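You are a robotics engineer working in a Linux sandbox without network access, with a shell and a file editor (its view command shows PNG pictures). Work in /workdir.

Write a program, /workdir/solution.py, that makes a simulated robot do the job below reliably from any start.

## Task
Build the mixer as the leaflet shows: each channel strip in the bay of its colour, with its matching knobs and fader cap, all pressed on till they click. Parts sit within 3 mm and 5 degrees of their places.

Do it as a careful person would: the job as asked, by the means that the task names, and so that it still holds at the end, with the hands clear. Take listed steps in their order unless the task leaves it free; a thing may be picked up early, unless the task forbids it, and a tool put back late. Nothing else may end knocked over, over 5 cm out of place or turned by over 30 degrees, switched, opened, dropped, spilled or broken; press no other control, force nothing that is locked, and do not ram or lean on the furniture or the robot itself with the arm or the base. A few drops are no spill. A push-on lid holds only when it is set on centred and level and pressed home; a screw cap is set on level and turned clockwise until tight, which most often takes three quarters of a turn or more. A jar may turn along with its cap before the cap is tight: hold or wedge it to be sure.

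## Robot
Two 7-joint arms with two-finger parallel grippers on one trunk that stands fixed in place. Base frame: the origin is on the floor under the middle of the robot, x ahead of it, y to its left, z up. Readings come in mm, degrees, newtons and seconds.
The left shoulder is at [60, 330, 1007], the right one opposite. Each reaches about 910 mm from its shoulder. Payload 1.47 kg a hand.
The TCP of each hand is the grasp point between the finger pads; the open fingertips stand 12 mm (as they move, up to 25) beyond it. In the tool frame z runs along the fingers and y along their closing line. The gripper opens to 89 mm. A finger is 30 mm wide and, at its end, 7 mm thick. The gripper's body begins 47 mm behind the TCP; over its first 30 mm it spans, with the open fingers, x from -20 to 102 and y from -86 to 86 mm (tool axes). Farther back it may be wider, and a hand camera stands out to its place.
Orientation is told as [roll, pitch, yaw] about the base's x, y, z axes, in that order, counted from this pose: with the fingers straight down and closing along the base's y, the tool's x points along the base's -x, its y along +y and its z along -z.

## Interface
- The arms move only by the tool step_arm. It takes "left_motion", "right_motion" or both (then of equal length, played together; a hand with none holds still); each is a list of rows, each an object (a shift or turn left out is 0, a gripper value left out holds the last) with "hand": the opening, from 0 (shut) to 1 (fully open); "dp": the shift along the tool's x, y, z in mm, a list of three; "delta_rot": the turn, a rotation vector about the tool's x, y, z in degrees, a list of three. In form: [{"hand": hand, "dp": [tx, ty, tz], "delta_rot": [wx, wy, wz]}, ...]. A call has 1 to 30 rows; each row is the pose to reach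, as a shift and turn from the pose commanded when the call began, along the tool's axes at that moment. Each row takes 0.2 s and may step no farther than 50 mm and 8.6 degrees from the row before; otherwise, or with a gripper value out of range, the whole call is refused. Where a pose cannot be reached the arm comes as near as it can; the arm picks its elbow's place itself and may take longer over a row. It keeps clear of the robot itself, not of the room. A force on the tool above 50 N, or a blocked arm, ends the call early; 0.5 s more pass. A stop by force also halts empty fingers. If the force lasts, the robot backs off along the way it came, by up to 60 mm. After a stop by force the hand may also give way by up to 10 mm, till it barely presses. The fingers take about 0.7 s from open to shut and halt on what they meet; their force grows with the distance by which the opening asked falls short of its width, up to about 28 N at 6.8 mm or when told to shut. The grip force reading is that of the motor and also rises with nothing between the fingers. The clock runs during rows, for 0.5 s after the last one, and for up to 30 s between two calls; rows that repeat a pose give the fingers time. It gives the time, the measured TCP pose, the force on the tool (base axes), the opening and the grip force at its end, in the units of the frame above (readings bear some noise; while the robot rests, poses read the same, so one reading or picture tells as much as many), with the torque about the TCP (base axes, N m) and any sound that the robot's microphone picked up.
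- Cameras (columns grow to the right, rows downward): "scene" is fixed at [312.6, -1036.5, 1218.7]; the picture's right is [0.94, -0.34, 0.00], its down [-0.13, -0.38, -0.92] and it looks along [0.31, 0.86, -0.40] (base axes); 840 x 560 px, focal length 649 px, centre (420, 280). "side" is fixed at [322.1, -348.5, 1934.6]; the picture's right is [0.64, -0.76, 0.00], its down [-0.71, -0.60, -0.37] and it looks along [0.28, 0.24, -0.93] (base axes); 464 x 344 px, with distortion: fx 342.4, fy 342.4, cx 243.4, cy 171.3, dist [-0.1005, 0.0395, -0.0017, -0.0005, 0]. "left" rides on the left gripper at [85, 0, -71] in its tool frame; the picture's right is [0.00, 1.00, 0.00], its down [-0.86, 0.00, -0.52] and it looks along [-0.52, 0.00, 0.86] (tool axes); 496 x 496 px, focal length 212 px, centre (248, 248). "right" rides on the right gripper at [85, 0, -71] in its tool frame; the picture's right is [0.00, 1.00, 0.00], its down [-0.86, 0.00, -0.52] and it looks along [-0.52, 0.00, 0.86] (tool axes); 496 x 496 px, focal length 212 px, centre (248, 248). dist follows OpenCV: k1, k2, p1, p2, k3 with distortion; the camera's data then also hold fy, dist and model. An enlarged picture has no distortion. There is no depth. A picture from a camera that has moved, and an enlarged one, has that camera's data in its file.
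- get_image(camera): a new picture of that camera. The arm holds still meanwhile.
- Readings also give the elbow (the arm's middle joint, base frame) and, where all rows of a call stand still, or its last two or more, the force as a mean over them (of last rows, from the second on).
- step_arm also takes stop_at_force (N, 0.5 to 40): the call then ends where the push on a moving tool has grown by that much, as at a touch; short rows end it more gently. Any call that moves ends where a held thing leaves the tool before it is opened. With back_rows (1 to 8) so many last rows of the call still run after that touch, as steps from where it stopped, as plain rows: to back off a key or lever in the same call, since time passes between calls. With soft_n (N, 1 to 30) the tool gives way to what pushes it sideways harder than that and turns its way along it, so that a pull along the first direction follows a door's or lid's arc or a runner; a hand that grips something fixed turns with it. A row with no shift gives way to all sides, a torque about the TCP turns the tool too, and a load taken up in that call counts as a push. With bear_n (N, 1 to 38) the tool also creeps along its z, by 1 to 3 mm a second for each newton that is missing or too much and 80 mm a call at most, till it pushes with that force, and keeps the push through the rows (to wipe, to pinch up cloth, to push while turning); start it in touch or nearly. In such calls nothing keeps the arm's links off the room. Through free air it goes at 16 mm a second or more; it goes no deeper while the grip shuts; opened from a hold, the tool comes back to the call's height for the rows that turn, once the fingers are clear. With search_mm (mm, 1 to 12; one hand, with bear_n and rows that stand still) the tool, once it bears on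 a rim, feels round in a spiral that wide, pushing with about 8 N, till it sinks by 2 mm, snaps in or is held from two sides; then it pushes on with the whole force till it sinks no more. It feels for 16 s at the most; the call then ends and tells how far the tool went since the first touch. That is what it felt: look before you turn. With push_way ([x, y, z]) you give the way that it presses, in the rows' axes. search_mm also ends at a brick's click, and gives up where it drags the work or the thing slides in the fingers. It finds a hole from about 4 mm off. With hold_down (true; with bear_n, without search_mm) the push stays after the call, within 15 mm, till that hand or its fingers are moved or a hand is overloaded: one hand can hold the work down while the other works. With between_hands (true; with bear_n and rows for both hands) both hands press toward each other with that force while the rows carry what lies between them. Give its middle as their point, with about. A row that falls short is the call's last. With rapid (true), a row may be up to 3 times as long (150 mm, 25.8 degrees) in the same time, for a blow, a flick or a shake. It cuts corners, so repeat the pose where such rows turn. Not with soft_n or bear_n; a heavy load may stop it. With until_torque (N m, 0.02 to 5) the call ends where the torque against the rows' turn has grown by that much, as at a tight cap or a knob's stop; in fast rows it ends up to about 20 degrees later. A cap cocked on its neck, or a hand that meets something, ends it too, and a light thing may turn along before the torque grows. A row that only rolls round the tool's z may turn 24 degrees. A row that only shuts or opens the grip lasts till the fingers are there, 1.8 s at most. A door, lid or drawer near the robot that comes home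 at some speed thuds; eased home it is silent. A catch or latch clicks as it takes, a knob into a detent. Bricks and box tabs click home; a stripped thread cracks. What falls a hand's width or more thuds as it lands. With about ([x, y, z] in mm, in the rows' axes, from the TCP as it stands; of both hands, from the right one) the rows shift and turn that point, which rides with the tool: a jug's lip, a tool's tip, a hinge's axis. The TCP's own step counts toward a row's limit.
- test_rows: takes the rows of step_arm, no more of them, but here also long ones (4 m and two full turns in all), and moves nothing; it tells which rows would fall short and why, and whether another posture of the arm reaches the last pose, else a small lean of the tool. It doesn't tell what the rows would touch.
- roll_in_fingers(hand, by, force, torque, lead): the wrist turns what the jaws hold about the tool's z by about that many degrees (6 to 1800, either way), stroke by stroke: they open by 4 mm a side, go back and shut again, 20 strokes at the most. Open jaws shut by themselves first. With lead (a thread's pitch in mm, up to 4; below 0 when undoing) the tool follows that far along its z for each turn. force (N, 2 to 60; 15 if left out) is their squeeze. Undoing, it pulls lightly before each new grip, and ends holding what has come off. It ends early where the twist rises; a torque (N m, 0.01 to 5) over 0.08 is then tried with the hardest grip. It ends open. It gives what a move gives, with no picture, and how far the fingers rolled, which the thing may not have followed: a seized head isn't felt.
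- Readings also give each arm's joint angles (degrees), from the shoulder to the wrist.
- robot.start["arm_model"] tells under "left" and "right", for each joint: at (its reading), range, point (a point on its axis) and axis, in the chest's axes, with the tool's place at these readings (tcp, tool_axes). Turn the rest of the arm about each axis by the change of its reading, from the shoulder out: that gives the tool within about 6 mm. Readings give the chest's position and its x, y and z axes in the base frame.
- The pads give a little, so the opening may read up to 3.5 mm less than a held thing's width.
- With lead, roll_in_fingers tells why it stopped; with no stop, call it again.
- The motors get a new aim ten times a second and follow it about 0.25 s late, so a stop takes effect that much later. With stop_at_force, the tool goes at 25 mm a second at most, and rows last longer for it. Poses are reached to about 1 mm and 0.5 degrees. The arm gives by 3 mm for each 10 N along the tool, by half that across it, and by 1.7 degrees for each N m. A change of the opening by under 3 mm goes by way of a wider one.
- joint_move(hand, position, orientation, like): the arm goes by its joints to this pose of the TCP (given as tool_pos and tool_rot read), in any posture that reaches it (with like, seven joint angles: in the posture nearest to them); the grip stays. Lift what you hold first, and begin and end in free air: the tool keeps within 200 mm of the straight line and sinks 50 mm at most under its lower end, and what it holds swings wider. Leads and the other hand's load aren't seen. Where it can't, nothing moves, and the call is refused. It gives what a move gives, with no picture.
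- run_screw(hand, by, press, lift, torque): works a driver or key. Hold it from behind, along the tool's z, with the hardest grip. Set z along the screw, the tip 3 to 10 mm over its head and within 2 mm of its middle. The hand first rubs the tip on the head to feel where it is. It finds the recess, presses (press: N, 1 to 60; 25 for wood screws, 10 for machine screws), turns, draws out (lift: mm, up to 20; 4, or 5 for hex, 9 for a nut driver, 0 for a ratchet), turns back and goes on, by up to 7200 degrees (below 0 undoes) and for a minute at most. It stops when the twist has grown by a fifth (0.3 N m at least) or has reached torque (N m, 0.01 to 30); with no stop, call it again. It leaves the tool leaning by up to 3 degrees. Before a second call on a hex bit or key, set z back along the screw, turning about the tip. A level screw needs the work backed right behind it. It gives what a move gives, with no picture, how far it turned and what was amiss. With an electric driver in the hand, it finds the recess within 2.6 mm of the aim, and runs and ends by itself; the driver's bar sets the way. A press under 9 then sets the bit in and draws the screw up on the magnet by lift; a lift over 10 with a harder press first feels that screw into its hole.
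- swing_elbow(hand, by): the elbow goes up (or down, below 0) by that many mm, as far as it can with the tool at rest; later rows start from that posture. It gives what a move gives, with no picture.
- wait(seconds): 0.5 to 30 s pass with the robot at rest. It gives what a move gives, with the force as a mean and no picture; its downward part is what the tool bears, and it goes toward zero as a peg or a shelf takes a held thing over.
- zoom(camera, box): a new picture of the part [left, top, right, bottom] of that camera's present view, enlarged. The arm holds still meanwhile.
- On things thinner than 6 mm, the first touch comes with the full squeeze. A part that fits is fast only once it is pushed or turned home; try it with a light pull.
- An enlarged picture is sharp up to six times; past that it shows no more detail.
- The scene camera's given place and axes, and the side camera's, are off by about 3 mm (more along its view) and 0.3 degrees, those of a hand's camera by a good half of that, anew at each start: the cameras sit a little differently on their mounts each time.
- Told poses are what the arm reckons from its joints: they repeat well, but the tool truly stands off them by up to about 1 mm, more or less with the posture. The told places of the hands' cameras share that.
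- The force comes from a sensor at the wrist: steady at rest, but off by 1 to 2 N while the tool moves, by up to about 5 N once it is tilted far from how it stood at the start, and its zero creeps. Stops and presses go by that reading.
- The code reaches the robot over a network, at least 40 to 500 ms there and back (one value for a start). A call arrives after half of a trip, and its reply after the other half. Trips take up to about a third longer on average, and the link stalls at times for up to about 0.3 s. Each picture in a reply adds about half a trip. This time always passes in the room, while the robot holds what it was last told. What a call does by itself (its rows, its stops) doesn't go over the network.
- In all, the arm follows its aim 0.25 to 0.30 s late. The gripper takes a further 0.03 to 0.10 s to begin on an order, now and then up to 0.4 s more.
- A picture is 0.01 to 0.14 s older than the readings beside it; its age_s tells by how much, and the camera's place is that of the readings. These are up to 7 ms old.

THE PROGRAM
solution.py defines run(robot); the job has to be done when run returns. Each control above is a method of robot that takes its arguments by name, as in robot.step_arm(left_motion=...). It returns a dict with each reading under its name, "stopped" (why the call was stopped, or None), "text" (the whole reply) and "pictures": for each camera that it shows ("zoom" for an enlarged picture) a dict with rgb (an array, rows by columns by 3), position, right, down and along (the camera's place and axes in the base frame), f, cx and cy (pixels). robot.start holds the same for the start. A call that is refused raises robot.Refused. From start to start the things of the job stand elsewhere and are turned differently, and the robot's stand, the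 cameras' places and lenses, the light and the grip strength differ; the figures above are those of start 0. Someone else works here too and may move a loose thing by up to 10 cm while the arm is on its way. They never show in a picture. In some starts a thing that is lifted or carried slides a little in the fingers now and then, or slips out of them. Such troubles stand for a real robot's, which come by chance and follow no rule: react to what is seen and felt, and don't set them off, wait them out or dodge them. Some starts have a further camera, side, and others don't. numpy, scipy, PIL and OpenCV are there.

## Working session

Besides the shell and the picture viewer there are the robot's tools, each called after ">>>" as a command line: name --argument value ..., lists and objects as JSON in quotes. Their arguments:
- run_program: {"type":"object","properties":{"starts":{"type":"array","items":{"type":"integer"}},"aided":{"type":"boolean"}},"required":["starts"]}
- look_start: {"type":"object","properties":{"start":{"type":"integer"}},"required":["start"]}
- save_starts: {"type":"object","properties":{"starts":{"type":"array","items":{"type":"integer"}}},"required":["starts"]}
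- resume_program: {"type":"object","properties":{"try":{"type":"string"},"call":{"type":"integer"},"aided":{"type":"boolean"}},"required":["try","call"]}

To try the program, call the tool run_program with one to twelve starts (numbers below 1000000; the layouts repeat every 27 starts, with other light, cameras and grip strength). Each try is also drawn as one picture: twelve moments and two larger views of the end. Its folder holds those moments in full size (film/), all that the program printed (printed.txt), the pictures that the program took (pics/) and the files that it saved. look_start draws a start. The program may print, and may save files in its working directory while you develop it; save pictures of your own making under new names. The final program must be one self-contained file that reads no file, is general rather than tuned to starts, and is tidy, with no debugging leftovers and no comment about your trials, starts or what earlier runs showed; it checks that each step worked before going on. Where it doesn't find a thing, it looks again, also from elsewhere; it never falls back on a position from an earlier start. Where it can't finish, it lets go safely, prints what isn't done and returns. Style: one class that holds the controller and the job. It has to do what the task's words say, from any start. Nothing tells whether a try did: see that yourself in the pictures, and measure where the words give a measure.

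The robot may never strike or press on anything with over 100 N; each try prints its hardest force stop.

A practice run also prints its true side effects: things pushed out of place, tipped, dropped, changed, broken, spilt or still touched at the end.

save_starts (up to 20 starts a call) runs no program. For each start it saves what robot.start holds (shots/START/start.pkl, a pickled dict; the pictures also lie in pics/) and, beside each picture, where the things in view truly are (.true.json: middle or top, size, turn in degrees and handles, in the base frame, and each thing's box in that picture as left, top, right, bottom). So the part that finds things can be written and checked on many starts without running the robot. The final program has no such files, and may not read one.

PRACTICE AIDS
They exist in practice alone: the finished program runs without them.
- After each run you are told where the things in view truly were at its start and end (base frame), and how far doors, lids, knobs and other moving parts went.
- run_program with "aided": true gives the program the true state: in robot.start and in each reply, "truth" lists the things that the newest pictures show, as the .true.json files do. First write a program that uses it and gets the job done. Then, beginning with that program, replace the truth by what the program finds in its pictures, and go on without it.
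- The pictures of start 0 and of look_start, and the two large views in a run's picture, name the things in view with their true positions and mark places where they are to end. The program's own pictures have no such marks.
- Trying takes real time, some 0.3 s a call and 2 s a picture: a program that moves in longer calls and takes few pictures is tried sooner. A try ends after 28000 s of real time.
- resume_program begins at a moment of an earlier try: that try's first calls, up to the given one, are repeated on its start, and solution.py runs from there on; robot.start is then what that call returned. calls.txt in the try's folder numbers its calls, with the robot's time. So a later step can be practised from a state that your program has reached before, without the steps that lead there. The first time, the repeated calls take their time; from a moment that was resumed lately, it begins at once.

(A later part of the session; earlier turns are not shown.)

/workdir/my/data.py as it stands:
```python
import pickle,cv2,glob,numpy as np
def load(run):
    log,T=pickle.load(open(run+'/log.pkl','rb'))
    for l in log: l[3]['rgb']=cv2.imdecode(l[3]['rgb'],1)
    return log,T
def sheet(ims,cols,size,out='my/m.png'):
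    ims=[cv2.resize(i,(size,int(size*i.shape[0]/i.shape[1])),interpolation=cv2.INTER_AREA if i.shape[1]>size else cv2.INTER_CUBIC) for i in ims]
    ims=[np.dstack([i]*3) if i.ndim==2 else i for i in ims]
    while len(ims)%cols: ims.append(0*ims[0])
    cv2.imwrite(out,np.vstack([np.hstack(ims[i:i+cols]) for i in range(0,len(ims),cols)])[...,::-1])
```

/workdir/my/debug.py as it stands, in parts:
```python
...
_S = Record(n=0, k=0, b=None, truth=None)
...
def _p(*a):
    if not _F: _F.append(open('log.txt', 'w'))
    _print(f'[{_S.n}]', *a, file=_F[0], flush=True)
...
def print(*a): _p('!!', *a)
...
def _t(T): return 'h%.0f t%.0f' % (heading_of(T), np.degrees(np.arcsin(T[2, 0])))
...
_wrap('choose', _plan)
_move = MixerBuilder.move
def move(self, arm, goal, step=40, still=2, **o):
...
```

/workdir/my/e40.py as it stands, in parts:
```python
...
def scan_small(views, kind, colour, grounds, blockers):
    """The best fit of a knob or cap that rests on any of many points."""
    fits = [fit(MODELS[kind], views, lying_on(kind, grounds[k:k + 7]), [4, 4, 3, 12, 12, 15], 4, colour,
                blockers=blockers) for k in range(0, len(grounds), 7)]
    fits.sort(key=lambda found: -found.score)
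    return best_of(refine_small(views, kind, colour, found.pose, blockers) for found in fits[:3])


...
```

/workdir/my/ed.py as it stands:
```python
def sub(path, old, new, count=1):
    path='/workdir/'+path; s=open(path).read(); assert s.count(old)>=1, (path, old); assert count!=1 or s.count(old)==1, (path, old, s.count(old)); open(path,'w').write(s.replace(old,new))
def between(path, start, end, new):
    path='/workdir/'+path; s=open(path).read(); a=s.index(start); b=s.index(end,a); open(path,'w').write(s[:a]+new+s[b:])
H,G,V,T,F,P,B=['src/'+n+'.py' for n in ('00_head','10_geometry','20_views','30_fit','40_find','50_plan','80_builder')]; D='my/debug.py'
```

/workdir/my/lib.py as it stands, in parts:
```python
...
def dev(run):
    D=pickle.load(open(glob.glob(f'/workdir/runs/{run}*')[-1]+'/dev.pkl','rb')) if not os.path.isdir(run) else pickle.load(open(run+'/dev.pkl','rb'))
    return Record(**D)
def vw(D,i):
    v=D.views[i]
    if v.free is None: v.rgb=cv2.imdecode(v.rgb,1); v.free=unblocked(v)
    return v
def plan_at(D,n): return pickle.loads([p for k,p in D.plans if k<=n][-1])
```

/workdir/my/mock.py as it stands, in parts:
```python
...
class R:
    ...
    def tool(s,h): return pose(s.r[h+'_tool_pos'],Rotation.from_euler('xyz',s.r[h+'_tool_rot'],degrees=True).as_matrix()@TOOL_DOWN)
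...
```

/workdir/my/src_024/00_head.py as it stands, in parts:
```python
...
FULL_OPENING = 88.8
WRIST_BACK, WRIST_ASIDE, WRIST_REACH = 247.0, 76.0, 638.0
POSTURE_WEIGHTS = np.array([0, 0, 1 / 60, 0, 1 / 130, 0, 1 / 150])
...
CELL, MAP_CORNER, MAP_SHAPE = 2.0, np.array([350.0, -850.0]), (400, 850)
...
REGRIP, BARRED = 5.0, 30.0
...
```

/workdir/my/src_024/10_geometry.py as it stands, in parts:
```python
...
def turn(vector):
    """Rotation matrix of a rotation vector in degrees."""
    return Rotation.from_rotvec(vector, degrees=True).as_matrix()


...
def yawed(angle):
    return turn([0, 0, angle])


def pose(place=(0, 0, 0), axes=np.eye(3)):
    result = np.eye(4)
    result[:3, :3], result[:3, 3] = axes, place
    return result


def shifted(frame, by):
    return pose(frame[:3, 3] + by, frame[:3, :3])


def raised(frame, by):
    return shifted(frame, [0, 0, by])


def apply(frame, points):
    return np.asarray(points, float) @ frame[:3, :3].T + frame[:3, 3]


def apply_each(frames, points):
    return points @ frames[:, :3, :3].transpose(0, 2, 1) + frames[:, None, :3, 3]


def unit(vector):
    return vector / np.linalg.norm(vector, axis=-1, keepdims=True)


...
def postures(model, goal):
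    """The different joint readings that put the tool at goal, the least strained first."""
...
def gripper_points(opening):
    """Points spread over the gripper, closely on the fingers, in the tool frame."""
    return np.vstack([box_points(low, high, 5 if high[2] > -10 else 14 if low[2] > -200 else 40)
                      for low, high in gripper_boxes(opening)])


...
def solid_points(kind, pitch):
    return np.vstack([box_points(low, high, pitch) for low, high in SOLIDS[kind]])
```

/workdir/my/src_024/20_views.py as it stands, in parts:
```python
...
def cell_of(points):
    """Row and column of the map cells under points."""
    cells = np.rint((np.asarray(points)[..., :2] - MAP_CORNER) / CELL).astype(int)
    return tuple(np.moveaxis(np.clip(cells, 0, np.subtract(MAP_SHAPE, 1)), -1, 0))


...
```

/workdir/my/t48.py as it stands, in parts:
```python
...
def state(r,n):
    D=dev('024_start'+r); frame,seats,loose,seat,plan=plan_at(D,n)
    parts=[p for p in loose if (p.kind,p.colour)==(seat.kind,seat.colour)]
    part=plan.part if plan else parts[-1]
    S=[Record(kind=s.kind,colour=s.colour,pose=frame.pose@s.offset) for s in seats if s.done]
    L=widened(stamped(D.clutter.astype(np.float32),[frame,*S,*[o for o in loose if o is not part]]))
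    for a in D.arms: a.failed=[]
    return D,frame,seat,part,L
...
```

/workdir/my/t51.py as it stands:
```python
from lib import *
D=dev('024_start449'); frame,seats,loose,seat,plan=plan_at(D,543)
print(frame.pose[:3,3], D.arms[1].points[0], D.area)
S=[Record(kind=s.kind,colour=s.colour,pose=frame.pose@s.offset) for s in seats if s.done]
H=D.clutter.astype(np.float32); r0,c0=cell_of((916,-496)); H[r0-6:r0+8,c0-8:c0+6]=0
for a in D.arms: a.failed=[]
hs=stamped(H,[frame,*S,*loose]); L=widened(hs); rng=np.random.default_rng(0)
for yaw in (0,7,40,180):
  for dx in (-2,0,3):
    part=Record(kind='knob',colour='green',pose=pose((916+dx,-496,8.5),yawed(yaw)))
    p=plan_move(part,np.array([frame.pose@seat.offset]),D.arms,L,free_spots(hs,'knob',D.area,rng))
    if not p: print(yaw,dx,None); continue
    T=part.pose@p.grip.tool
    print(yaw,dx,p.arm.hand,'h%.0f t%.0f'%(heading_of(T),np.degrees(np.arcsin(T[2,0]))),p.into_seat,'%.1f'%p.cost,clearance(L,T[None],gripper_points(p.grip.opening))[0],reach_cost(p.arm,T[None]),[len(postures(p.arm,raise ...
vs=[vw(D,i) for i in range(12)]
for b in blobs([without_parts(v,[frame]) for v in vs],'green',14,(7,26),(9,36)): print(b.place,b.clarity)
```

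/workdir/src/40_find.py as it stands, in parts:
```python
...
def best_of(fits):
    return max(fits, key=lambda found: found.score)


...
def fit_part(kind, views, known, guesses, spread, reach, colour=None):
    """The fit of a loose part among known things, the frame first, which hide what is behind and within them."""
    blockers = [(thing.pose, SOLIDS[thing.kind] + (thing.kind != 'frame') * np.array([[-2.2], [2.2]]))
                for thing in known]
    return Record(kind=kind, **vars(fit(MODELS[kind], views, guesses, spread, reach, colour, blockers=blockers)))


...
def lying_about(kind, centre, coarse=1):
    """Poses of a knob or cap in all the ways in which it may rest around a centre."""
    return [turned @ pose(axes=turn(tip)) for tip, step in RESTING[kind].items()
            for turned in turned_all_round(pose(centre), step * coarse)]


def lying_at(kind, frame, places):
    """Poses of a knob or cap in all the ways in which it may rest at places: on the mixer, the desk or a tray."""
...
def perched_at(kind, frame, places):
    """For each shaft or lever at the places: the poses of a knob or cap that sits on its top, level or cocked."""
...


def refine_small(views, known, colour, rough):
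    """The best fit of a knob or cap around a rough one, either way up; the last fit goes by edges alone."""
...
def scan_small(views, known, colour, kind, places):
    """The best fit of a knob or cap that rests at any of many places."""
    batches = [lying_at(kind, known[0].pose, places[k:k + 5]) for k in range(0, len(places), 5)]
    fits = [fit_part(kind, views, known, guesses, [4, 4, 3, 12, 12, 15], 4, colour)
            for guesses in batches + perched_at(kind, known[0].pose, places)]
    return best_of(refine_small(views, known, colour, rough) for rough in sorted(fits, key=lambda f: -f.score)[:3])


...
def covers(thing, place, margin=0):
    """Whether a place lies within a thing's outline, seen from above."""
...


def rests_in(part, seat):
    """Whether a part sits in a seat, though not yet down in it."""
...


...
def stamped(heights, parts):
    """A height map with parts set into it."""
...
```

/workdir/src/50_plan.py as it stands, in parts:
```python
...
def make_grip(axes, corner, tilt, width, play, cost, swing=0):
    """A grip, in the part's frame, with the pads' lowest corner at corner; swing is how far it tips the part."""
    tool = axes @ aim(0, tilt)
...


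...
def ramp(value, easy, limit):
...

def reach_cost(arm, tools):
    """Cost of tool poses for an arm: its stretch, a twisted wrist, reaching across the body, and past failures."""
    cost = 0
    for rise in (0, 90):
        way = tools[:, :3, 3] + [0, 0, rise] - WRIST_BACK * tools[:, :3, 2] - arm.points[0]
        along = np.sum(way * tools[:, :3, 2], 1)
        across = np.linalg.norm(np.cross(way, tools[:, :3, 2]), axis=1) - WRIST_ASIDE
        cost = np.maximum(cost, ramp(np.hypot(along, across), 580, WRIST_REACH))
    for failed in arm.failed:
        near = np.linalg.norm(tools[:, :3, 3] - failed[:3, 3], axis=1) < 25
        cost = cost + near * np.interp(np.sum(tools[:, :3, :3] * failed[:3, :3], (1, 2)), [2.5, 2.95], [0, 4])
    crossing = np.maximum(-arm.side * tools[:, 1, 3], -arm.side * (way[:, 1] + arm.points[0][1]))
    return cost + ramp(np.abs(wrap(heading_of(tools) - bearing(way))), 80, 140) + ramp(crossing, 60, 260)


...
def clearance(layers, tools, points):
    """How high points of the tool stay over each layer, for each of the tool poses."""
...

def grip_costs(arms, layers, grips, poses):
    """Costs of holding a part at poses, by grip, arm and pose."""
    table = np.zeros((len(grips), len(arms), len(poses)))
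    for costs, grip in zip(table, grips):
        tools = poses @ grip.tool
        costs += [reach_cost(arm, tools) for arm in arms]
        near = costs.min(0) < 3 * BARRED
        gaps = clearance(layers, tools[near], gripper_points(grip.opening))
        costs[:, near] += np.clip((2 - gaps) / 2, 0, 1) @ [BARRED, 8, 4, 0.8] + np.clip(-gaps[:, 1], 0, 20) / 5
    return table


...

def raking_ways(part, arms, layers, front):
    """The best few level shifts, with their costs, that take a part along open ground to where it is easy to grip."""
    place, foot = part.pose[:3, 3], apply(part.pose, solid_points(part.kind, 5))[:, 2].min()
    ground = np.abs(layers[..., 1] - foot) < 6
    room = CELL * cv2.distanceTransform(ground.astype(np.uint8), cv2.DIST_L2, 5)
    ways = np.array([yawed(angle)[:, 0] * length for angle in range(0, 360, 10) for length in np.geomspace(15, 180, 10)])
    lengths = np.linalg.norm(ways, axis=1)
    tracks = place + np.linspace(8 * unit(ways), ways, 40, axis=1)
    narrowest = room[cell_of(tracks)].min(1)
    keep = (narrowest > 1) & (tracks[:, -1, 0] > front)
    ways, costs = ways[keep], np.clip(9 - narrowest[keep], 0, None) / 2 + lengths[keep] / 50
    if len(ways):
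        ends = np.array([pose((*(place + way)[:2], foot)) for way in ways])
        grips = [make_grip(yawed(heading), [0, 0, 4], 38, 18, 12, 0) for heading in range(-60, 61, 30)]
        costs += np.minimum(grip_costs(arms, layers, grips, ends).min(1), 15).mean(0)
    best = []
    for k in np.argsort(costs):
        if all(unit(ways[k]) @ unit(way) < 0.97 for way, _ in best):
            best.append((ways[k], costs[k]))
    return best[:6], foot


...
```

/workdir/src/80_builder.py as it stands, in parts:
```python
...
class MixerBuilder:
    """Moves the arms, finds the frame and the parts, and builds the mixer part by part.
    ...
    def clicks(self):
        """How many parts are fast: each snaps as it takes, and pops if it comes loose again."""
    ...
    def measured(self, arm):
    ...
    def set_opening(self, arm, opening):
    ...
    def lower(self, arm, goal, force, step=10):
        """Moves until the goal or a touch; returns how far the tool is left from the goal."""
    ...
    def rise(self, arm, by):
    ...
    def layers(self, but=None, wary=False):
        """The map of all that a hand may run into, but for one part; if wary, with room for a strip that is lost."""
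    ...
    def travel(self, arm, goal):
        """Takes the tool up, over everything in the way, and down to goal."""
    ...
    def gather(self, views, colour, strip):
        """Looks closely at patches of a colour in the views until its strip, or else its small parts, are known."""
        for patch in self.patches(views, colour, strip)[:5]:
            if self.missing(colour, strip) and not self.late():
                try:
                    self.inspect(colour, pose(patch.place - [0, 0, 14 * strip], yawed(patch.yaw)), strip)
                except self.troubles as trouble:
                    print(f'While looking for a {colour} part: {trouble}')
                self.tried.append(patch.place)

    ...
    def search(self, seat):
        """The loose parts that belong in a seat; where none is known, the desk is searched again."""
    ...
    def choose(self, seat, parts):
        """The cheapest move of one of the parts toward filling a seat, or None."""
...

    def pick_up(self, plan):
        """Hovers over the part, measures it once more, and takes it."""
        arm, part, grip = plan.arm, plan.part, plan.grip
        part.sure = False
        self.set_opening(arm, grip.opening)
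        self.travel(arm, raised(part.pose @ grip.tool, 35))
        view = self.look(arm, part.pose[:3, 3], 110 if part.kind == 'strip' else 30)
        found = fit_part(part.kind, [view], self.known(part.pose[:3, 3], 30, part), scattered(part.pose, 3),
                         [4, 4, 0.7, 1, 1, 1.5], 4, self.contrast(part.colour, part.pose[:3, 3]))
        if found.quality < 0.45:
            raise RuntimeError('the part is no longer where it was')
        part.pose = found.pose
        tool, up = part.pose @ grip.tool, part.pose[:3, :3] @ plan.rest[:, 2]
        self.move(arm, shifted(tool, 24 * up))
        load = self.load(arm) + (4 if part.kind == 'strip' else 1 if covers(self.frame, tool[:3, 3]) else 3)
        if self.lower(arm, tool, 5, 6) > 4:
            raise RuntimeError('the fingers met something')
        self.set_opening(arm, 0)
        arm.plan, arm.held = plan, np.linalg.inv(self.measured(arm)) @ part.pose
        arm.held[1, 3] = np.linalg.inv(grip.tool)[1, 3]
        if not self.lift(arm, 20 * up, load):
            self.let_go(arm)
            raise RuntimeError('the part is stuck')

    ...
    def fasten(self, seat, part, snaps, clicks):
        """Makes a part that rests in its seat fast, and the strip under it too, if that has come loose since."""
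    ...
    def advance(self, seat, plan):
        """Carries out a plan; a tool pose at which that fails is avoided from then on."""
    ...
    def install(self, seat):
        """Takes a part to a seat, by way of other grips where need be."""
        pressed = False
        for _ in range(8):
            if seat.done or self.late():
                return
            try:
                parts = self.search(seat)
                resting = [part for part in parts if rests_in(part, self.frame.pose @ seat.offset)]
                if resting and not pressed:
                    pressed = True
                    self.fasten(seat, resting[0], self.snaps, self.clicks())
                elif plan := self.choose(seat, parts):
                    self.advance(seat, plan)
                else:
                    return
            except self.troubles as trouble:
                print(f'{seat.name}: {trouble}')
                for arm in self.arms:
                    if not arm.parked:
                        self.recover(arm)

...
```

```bash
cd /workdir/my; cat >> t53.py <<'E'
print('----')
def wrist(tools):
    way = tools[:, :3, 3] - WRIST_BACK * tools[:, :3, 2] - arm.points[0]
    along = np.sum(way * tools[:, :3, 2], 1); across = np.linalg.norm(np.cross(way, tools[:, :3, 2]), axis=1) - WRIST_ASIDE
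    return np.hypot(along, across)[0]
out=[]
for h,tilt,lift,play,ln in itertools.product(range(-30,46,5),(38,45,52,60),(0,3,6),(12,6),(0,10,20,-10,-20)):
        back=np.interp(tilt,[0,15,30,45,60],[16,9,3.5,0,-3.5]); ax=yawed(h)@turn([ln,0,0])
        g=make_grip(ax,np.array([916,-496,8.5])+ax@[-back,0,-8.5+3.5+lift],tilt,16,play,0)
        w=wrist(g.tool[None])
        if w<655:
            P=gripper_points(g.opening); out.append((h,tilt,lift,play,ln,round(w),clearance(L,g.tool[None],P)[0].round(),clearance(LT,g.tool[None],P)[0].round(),g))
for ln in (0,10,20,-10,-20):
    print('lean',ln)
    for o in sorted([o for o in out if o[4]==ln],key=lambda o:-min(o[7][1],2)*100-min(o[6][1],2)*10+o[5])[:8]: print('  ',*o[:8],len(postures(arm,o[8].tool)))
print(arm.limits)
E
python t53.py | sed -n '/----/,$p'
```

```text
----
lean 0
   -10 45 6 12 0 643 [ 10.   2. -14. -18.] [ 10.   2. -14. -18.] 1
   -15 45 6 12 0 644 [ 10.   3. -14. -18.] [ 10.   3. -14. -18.] 1
   -20 45 6 12 0 645 [ 10.  -3. -12. -18.] [ 10.   3. -12. -18.] 1
   -25 45 6 12 0 647 [ 10. -12. -12. -18.] [ 10.   3. -12. -18.] 1
   -30 45 6 12 0 651 [  6. -12. -12. -18.] [ 10.   3. -12. -18.] 0
   -15 45 3 12 0 644 [  7.  -0. -17. -21.] [  7.  -0. -17. -21.] 1
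   -20 45 3 12 0 645 [  7.  -6. -15. -21.] [  7.  -0. -15. -21.] 1
   -10 45 3 12 0 644 [  7.  -1. -17. -21.] [  7.  -1. -17. -21.] 1
lean 10
   -25 45 6 12 10 641 [  6.   1. -10. -16.] [  6.   1. -10. -16.] 1
   -30 45 6 12 10 642 [  6.  -3. -10. -16.] [  6.   1. -10. -16.] 1
   -20 52 6 12 10 632 [  6. -13. -15. -21.] [  6.  -0. -10. -16.] 1
   -30 45 0 12 10 643 [  0. -15. -16. -22.] [  0.   0. -16. -22.] 1
   -25 45 3 12 10 642 [  3.  -2. -13. -19.] [  3.  -2. -13. -19.] 1
   -20 45 3 12 10 642 [  3.  -2. -15. -19.] [  3.  -2. -15. -19.] 1
   -10 45 6 6 10 644 [  7.  -2. -13. -16.] [  7.  -2. -13. -16.] 1
   -5 60 6 6 10 630 [  7. -11. -14. -18.] [  7.  -2. -14. -16.] 2
lean 20
   -20 45 3 6 20 640 [  1.  -0. -14. -17.] [  1.  -0. -14. -17.] 1
   -20 38 3 6 20 653 [  1.  -1. -14. -17.] [  1.  -1. -14. -17.] 0
   -15 60 3 6 20 630 [  1. -11. -17. -35.] [  1.  -1. -13. -17.] 1
   -30 38 3 12 20 648 [  0.  -2. -10. -16.] [  0.  -2. -10. -16.] 1
   -25 38 3 12 20 650 [  0.  -2. -12. -16.] [  0.  -2. -12. -16.] 0
   -30 52 6 12 20 630 [  3. -13. -19. -24.] [  3.  -2.  -8. -10.] 1
   -20 45 3 12 20 640 [  0.  -3. -13. -16.] [  0.  -3. -13. -16.] 1
   -25 38 3 6 20 650 [  1.  -3. -14. -17.] [  1.  -3. -14. -17.] 0
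lean -10
   -25 45 6 12 -10 655 [  1. -16. -16. -21.] [  6.  -0. -14. -21.] 0
   -15 45 6 12 -10 646 [  6. -10. -17. -22.] [  6.  -2. -17. -22.] 1
   -20 45 6 12 -10 650 [  6. -16. -16. -21.] [  6.  -2. -14. -21.] 0
   0 45 6 12 -10 641 [  2. -13. -20. -22.] [  6.  -4. -20. -22.] 1
   -10 45 6 12 -10 644 [  6.  -8. -17. -22.] [  6.  -5. -17. -22.] 1
   -5 45 6 12 -10 642 [  6. -13. -20. -22.] [  6.  -5. -20. -22.] 1
   -15 45 3 12 -10 647 [  3. -13. -20. -25.] [  3.  -5. -20. -25.] 1
   -10 45 3 12 -10 644 [  3. -10. -20. -25.] [  3.  -7. -20. -25.] 1
lean -20
   0 38 6 12 -20 652 [  2. -17. -24. -25.] [  3.  -6. -24. -25.] 0
   5 38 6 12 -20 649 [ -3. -23. -24. -29.] [  3.  -7. -24. -25.] 1
   -10 45 6 12 -20 645 [  0. -17. -22. -25.] [  3.  -9. -20. -25.] 1
   -5 45 6 12 -20 641 [ -4. -19. -24. -29.] [  3. -10. -24. -25.] 1
   0 45 6 12 -20 638 [ -9. -23. -29. -29.] [  3. -10. -24. -25.] 1
   -15 45 6 12 -20 650 [  0. -22. -22. -25.] [  3. -10. -20. -25.] 0
   5 45 6 12 -20 637 [ -9. -29. -29. -35.] [  0. -10. -24. -25.] 1
   -25 52 6 12 -20 650 [-15. -33. -33. -33.] [  2. -11. -18. -24.] 0
[[-175.  175.]
 [-116.  118.]
 [-175.  175.]
 [  -3.  181.]
 [-175.  175.]
 [ -95.  178.]
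 [-175.  175.]]
```

```bash
cd /workdir/my; cat > t54.py <<'E'
from lib import *
D=dev('024_start447'); c='blue'; kind='cap'
for f in D.fits:
    if f[1]=='scan_plate': break
n=f[0]; vs=[vw(D,i) for i in f[2]]
frame,seats,loose,seat,plan=plan_at(D,n)
S=[Record(kind=s.kind,colour=s.colour,pose=frame.pose@s.offset) for s in seats if s.done]
plate=[t.pose for t in S if t.kind=='strip' and t.colour==c][0]
places = apply(plate, list(itertools.product(range(-72, 100, 7), range(-21, 22, 7), [20])))
known=[frame]+[t for t in S if t.kind!='strip' and np.linalg.norm(t.pose[:3,3]-plate[:3,3])<70]
print(len(known),vs[0].f,vs[0].rgb.shape)
I=np.linalg.inv(frame.pose)
batches = [lying_at(kind, known[0].pose, places[k:k + 5]) for k in range(0, len(places), 5)]
fits = [fit_part(kind, vs, known, g, [4, 4, 3, 12, 12, 15], 4, None) for g in batches + perched_at(kind, known[0].pose, places)]
for f in sorted(fits,key=lambda f:-f.score)[:8]:
    g=refine_small(vs,known,None,f); print(apply(I,f.pose[:3,3]),'%.2f %.1f'%(f.quality,f.score),'->',apply(I,g.pose[:3,3]),'%.2f %.1f'%(g.quality,g.score))
for dz in (0,1.5):
  for co in (2,1):
    P=np.array(lying_about(kind,(0,0,0),co)); P[:,2,3]-=apply_each(P,solid_points(kind,5))[...,2].min(1)
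    near=[p for p in places if np.linalg.norm((apply(I,p)-[-48.8,-38,0])[:2])<7]
    print(dz,co,[round(fit_part(kind,vs,known,[shifted(q,p+[0,0,dz]) for q in P],[4,4,3,12,12,15],4).score,1) for p in near])
E
python t54.py
```

```text
4 665.6 (496, 496, 3)
[100.45 -35.62  22.31] 0.55 3.0 -> [ 98.87 -36.77  21.47] 0.47 1.6
[ 98.83 -41.97  26.7 ] 0.55 2.6 -> [ 98.88 -41.91  26.6 ] 0.55 2.6
[105.77 -41.46  28.47] 0.59 1.8 -> [105.92 -41.41  27.71] 0.60 1.5
[-49.5  -40.41  17.48] 0.44 1.6 -> [-48.76 -38.04  18.48] 0.61 8.8
[ 77.26 -50.22   9.55] 0.46 1.5 -> [ 77.66 -50.37   9.63] 0.48 1.8
[ 63.33 -40.98  19.87] 0.43 0.7 -> [ 63.56 -40.88  19.95] 0.44 0.8
[-63.52 -33.55   8.27] 0.42 0.6 -> [-63.26 -33.37   8.54] 0.47 2.5
[ 65.5  -42.35  17.87] 0.43 0.6 -> [ 65.08 -42.28  18.17] 0.45 0.9
0 2 [np.float64(0.4), np.float64(-1.1), np.float64(-1.9), np.float64(-4.0)]
0 1 [np.float64(1.6), np.float64(-0.2), np.float64(-1.9), np.float64(-4.0)]
1.5 2 [np.float64(0.0), np.float64(-3.0), np.float64(-3.5), np.float64(-2.1)]
1.5 1 [np.float64(-0.0), np.float64(-3.3), np.float64(-3.5), np.float64(-2.1)]
```

```bash
cd /workdir/my; cat > e44.py <<'E'
from ed import *
sub(F,'''    return best_of(refine_small(views, known, colour, rough) for rough in sorted(fits, key=lambda f: -f.score)[:3])''',
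'''    fits.sort(key=lambda found: -found.score)
    return best_of(refine_small(views, known, colour, rough) for rough in fits[:5])''')
sub(H,'247.0, 76.0, 638.0','247.0, 76.0, 646.0')
sub(P,'''        cost = np.maximum(cost, ramp(np.hypot(along, across), 580, WRIST_REACH))
''','''        stretch = np.hypot(along, across)
        cost = np.maximum(cost, ramp(stretch, 575, WRIST_REACH) + 4 * (stretch > WRIST_REACH - 8))
''')
sub(P,'''def grip_costs(arms, layers, grips, poses):''','''def grip_costs(arms, layers, grips, poses, brush=8):''')
sub(P,'''    """Costs of holding a part at poses, by grip, arm and pose."""''','''    """Costs of holding a part at poses, by grip, arm and pose; brush is that of touching what the map shows."""''')
sub(P,'@ [BARRED, 8, 4, 0.8] + np.clip','@ [BARRED, brush, 4, 0.8] + np.clip')
s=open('/workdir/'+P).read(); open('/workdir/'+P,'w').write(s[:s.index('def raking_ways(')]+'''def raking_ways(place, arms, layers, front):
    """Level shifts, with their costs, that take a part from a place over open ground to where it is easy to grip."""
    ground = np.abs(layers[..., 1] - place[2]) < 6
    room = CELL * cv2.distanceTransform(ground.astype(np.uint8), cv2.DIST_L2, 5)
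    ways = np.array([yawed(angle)[:, 0] * far for angle in range(0, 360, 10) for far in np.geomspace(15, 180, 10)])
    narrowest = room[cell_of(place + np.linspace(8 * unit(ways), ways, 40))].min(0)
    possible = (narrowest > 1) & (place[0] + ways[:, 0] > front)
    if not possible.any():
        return []
    ways, narrowest = ways[possible], narrowest[possible]
    grips = [make_grip(yawed(heading), [0, 0, 4], 38, 18, 12, 0) for heading in range(-60, 61, 30)]
    gripping = grip_costs(arms, layers, grips, np.array([pose(place + way) for way in ways]))
    costs = np.minimum(gripping.min(1), 15).mean(0) + np.clip(9 - narrowest, 0, None) + np.linalg.norm(ways, axis=1) / 50
    best = []
    for k in np.argsort(costs):
        if all(np.linalg.norm(ways[k] - way) > 0.4 * np.linalg.norm(way) for way, _ in best):
            best.append((ways[k], costs[k]))
    return best[:20]


def plan_rake(part, arms, layers, front):
    """The best stroke with which the fingertips push a knob or cap out of a tight place, or None.

    They come down behind it, or else bear on its top; a little open, they keep it from rolling aside."""
    heights = apply(part.pose, solid_points(part.kind, 5))[:, 2]
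    place, own = np.append(part.pose[:2, 3], heights.min()), stamped(np.zeros(MAP_SHAPE, np.float32), [part])
    shapes = np.array(list(itertools.product(range(-60, 61, 20), (20, 35, 50, 60), (3, 9, 15),
                                             np.linspace(4, np.ptp(heights) - 3, 3))))
    strokes = []
    for (way, way_cost), opening in itertools.product(raking_ways(place, arms, layers, front), (0, 8)):
        tools = np.array([make_grip(yawed(heading), place - behind * unit(way) + [0, 0, lift], tilt, opening, 0, 0).tool
                          for heading, tilt, behind, lift in shapes])
        clear = clearance(own[..., None], tools, gripper_points(opening))[:, 0] > -3
        if clear.any():
            steps = np.array([pose(shift) for shift in np.linspace(0, way, 2 + int(np.linalg.norm(way) / 12))])
            rakes = [Record(tool=tool, opening=opening) for tool in tools[clear]]
            costs = grip_costs(arms, layers, rakes, steps, BARRED).max(2) + shapes[clear, 3:] / 3
            rake, arm = np.unravel_index(costs.argmin(), costs.shape)
            strokes.append(Record(**vars(rakes[rake]), part=part, arm=arms[arm], way=way,
                                  cost=costs.min() + way_cost + 2 * (opening == 0)))
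    return min((stroke for stroke in strokes if stroke.cost < BARRED), key=lambda stroke: stroke.cost, default=None)
''')
sub(B,'''    def pick_up(self, plan):''','''    def cramped(self, plan):
        """Whether a grip has too little room; it needs more on the mixer, and after each failure at that place."""
        place, tool = plan.part.pose[:3, 3], plan.part.pose @ plan.grip.tool
        doubts = covers(self.frame, place) + sum(np.linalg.norm(failed[:3, 3] - place) < 35
                                                 for arm in self.arms for failed in arm.failed)
        return clearance(self.layers(plan.part), tool[None], gripper_points(plan.grip.opening))[0, min(doubts, 2)] < 0

    def rake(self, part):
        """Pushes a knob or cap with the fingertips to where there is more room; returns whether there was a way."""
        stroke = part.kind != 'strip' and plan_rake(part, self.arms, self.layers(part), self.area[0][0] + 20)
        if not stroke:
            return False
        arm, part.sure = stroke.arm, False
        arm.failed.append(stroke.tool)
        self.set_opening(arm, stroke.opening)
        self.travel(arm, raised(stroke.tool, 25))
        if self.lower(arm, stroke.tool, 6, 6) > 5:
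            raise RuntimeError('the fingers met something')
        self.lower(arm, shifted(stroke.tool, stroke.way), 6)
        part.pose = shifted(part.pose, (self.measured(arm) - stroke.tool)[:3, 3] * [1, 1, 0])
        self.rise(arm, 25)
        return True

    def pick_up(self, plan):''')
between(B,'''                parts = self.search(seat)
                resting''','''            except self.troubles as trouble:
                print(f'{seat.name}''','''                parts = self.search(seat)
                parts = [part for part in parts if covers(self.frame, part.pose[:3, 3])] or parts
                resting = [part for part in parts if rests_in(part, self.frame.pose @ seat.offset)]
                if resting and not pressed:
                    pressed = True
                    self.fasten(seat, resting[0], self.snaps, self.clicks())
                elif plan := self.choose(seat, parts):
                    if not (self.cramped(plan) and self.rake(plan.part)):
                        self.advance(seat, plan)
                elif not any(self.rake(part) for part in parts):
                    return
''')
sub(D,'''_move = MixerBuilder.move''','''_plan_rake = plan_rake
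def plan_rake(part, *a):
    s = _plan_rake(part, *a); _p('RAKE', part.colour, part.kind, apply(np.linalg.inv(_S.b.frame.pose), part.pose[:3, 3]), s and f"{s.arm.hand} {_t(s.tool)} open {s.opening} way {s.way} z {s.tool[2,3] - part.pose[2,3]:.0f} cost {s.cost:.1f}"); return s
_move = MixerBuilder.move''')
E
python e44.py; sed -i 's/else: print(r,n,None.*/else: print(r,n,None)/; s/part=plan.part if plan else parts\[-1\]/part=plan.part if plan else parts[-1]\n    if r=="447": part=[p for p in loose if p.kind=="knob"][n-682]/; s/(.447.,682),(.432.,725),(.441.,794)/("447",682),("447",683),("432",725)/' t48.py; python t48.py; python t51.py | head -13
```

```text
432 549 [59. 20. 11.] left h-60 t50 open 8 way [-60.   0.   0.] corner [-0. -2.  6.] cost 9.3 [24.  4.  1. -5.] 3.5s
436 636 [ 41. -74.  12.] right h-20 t50 open 0 way [-43.  15.   0.] corner [ 8. -3.  6.] cost 9.3 [25.  6.  1. -5.] 3.4s
441 668 [ 68. -66.  12.] right h40 t35 open 8 way [-137.    0.    0.] corner [12. -3.  6.] cost 12.4 [23. -1. -5. -5.] 3.6s
449 832 [80. 79. 12.] left h-40 t50 open 0 way [ -88. -105.    0.] corner [2. 2. 6.] cost 24.3 [21. -1. -5. -5.] 2.8s
454 704 [45. 33. 11.] right h20 t50 open 0 way [-46. -38.   0.] corner [2. 2. 6.] cost 15.7 [23.  1. -5. -5.] 3.6s
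456 682 [50. 94. 12.] left h-40 t60 open 0 way [-43.  15.   0.] corner [ 3. -1.  6.] cost 9.3 [25.  7.  3. -5.] 3.3s
441 991 [  90. -147.  -32.] right h0 t50 open 8 way [-102.  -18.    0.] corner [ 3. -3.  6.] cost 7.9 [ 14.  10.   5. -16.] 3.0s
447 682 [  53. -132.  -33.] right h0 t20 open 0 way [-180.    0.    0.] corner [15.  0.  0.] cost 13.9 [  8.   4. -22. -35.] 3.5s
447 683 [  48. -169.  -33.] right h60 t20 open 0 way [-104.    0.    0.] corner [3. 0. 6.] cost 29.4 [ 13.   1. -13. -33.] 3.2s
432 725 [  58. -165.  -32.] right h40 t20 open 0 way [-60.   0.   0.] corner [3. 0. 6.] cost 9.6 [ 14.   6.   3. -21.] 2.8s
[732.01 -97.7   40.71] [  59.9 -330.   247. ] (array([ 525.53, -592.04]), array([732.11, 390.71]))
0 -2 right h0 t52 True 19.5 [  2.46 -16.54 -24.09 -24.09] [1.05] [1, 1, 1]
0 0 right h-15 t45 True 14.5 [  9.97   2.7  -14.49 -18.03] [5.4] [1, 1, 1]
0 3 right h-15 t52 True 20.3 [  3.91 -22.22 -22.22 -29.6 ] [1.17] [1, 1, 1]
7 -2 right h7 t52 True 19.5 [  6.91 -11.85 -21.09 -21.09] [1.16] [1, 1, 1]
7 0 right h-8 t45 True 18.3 [  9.97   1.04 -14.49 -18.03] [5.4] [1, 1, 1]
7 3 right h-8 t52 True 19.5 [  2.46 -15.93 -17.93 -24.09] [1.17] [1, 1, 1]
40 -2 right h10 t60 True 20.2 [  2.52 -19.17 -24.17 -25.48] [1.] [2, 2, 1]
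40 0 right h10 t60 True 20.2 [  2.52 -19.17 -24.17 -25.48] [1.06] [2, 2, 1]
40 3 right h10 t60 True 20.4 [  2.52 -19.17 -21.67 -25.48] [1.17] [2, 1, 1]
180 -2 right h-0 t52 False 25.9 [  2.46 -16.54 -24.09 -24.09] [1.05] [1, 1, 1]
180 0 right h-15 t45 False 20.8 [  9.97   2.7  -14.49 -18.03] [5.4] [1, 1, 1]
180 3 right h-15 t52 False 26.8 [  3.91 -22.22 -22.22 -29.6 ] [1.17] [1, 1, 1]
```

View /workdir/my/o.png

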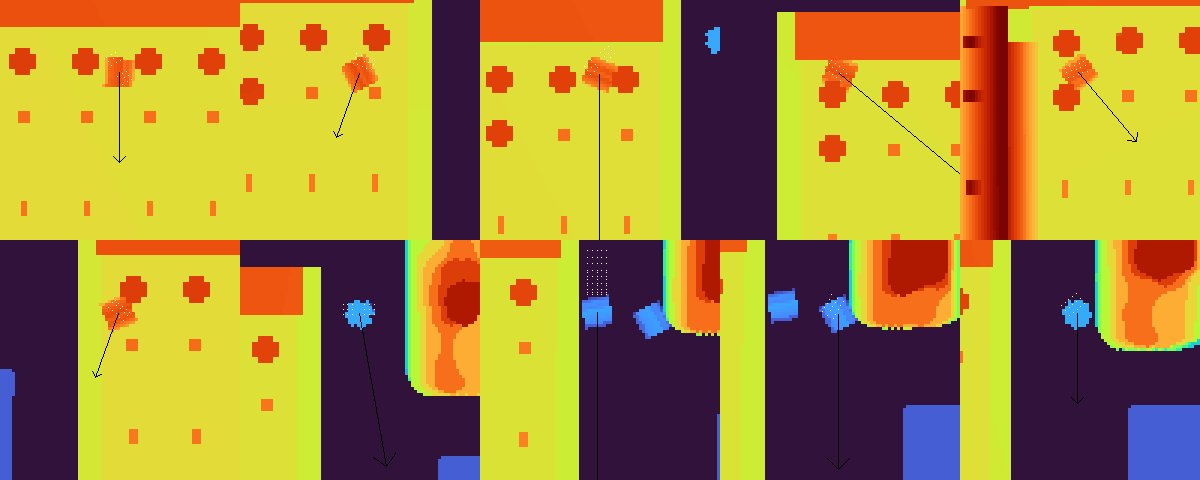

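```bash
cd /workdir; ls; ls my; wc -l src/*.py; cat src/00_head.py
```

```text
my
pics
runs
shots
solution.py
src
start0
base.py
build.sh
cal.py
cal0.pkl
cams.py
collect.py
data.py
debug.py
debug_021.py
e1.py
e2.py
e3.py
e30.py
e31.py
e32.py
e4.py
e40.py
e41.py
e42.py
e43.py
e44.py
ed.py
ex1.py
exlib.py
held.py
lib.py
lint.py
lying.pkl
m.png
m2.png
missed.pkl
mkres.py
mock.py
mont.py
mounts.py
o.png
reach.pkl
reg.out
reg.py
rep.sh
scene_0.png
scene_12.png
scene_18.png
scene_24.png
scene_6.png
sheet.py
show.sh
sights.pkl
snaps.py
src_018
src_021
src_023
src_024
t.pkl
t.py
t10.py
t11.py
t12.py
t13.py
t14.py
t15.py
t2.py
t20.py
t21.py
t22.py
t23.py
t24.py
t25.py
t26.py
t27.py
t28.py
t29.py
t3.py
t30.py
t31.py
t32.py
t33.py
t4.py
t40.py
t41.py
t42.py
t43.py
t44.py
t45.py
t46.py
t47.py
t48.py
t49.py
t5.py
t50.py
t51.py
t52.py
t53.py
t54.py
t6.py
t7.py
t8.py
t9.py
vis.py
x.py
x1.py
x2.py
x3.py
   71 src/00_head.py
  188 src/10_geometry.py
  161 src/20_views.py
  191 src/30_fit.py
  259 src/40_find.py
  208 src/50_plan.py
  648 src/80_builder.py
 1726 total
"""Builds the modular mixer: strips into their bays, then rear knobs, front knobs and fader caps.

Lengths are in mm and angles in degrees. Poses are 4 x 4 matrices along the base's axes, with z
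counted from the desk's top. A part's x points to the mixer's rear when it is in its seat.
"""
import functools
import itertools
import re
from types import SimpleNamespace as Record

import cv2
import numpy as np
from scipy.optimize import least_squares, linear_sum_assignment
from scipy.spatial.transform import Rotation

# The robot.
SIDES = {'left': 1, 'right': -1}
FULL_OPENING = 88.8
WRIST_BACK, WRIST_ASIDE, WRIST_REACH = 247.0, 76.0, 646.0
POSTURE_WEIGHTS = np.array([0, 0, 1 / 60, 0, 1 / 130, 0, 1 / 150])
TOOL_DOWN = np.diag([-1.0, 1.0, -1.0])
LOOK_TILT = 31.0

# Ways for a move by the joints: their greatest change in a stage, and how far the path is bowed up.
ROUTES = ((360, 0), (100, 10), (50, 0), (35, 15), (25, 45))

# The desk: its rough height, its trays, the grid of its maps, and camera places, headings and tilts that cover it.
DESK, TRAY, TRAY_SIZES = 760.0, 8.0, ((172, 252), (190, 320))
CELL, MAP_CORNER, MAP_SHAPE = 2.0, np.array([350.0, -850.0]), (400, 850)
SURVEY = {'right': [((640, -560, 300), 0, 31), ((800, -450, 300), -10, 31), ((560, -440, 300), 40, 50),
                    ((640, -330, 300), 0, 31), ((660, -280, 320), -40, 15), ((780, -240, 300), 10, 31),
                    ((640, -90, 300), 20, 31)],
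          'left': [((640, 480, 320), 0, 31), ((560, 380, 300), -40, 50), ((660, 250, 320), 0, 31),
                   ((680, 250, 320), 40, 15), ((700, 20, 320), -20, 31)]}

# The kit. Colours are given by their range of hue and least saturation, solids by the corners of boxes.
HUES = {'red': (-12, 10, 0.42), 'yellow': (33, 62, 0.42), 'green': (95, 155, 0.2), 'blue': (208, 235, 0.3)}
COLOURS = (*HUES, 'white')
DECK, BAYS = 40.5, (84, 42, 0, -42, -84)
SOLIDS = {kind: np.array(boxes, float) for kind, boxes in {
    'knob': [((-8, -4, -8.5), (8, 4, 8.5)), ((-4, -8, -8.5), (4, 8, 8.5))],
    'cap': [((-12, -7, -6.5), (12, 7, 6.5))],
    'strip': [((-80, -20.6, 17), (80, 20.6, 20)), ((-72.5, -17, -17), (57.3, 17, 17)),
              ((55, -3, 20), (61, 3, 33)), ((18, -3, 20), (24, 3, 33)), ((-44, -1.5, 20), (-35.5, 1.5, 32))],
    'frame': [((-85, -120, -DECK), (120, 120, 2)), ((90, -108, 0), (120, 108, 20))]}.items()}
RESTING = {'knob': {(0, 0, 0): 360, (180, 0, 0): 360, (0, 90, 0): 15, (0, 25, 0): 45},
           'cap': dict.fromkeys([(0, 0, 0), (180, 0, 0), (90, 0, 0), (0, 90, 0), (0, 25, 0), (25, 0, 0)], 15)}
TOPS = {'knob': 8.5, 'cap': 6.5, 'strip': 20.0}
BODIES = {'knob': ((0, 0, 0), (8, 8, 8.5)), 'cap': ((0, 0, 0), (12, 7, 6.5)),
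          'strip': ((-7, 0, 1.5), (80, 20.6, 18.5))}

# The leaflet's steps: name and kind of the parts, their colours, and their x and z in the frame.
LEAFLET = [('strip', 'strip', ('green', 'yellow', 'red'), 7.9, -16.0),
           ('strip', 'strip', ('white', 'blue'), 7.9, -16.0),
           ('rear knob', 'knob', COLOURS, 65.9, 14.0),
           ('front knob', 'knob', COLOURS, 28.9, 14.0),
           ('fader cap', 'cap', COLOURS, -32.0, 14.0)]

# Pressing home with the fingertips: their opening, and for each push how far ahead on the part, and its force.
PUSHES = {'strip': (22, ((-10, 8), (-45, 14), (30, 14))),
          'knob': (0, ((-2, 8), (-2, 14), (0, 18))),
          'cap': (0, ((-2.5, 14), (-5, 18), (0, 22)))}

# Planning: the height from which a strip is let into its bay, and costs.
STRIP_DROP = 16.0
REGRIP, BARRED = 5.0, 30.0

# Seconds after which nothing new is begun.
TIME_LIMIT = 2400
```

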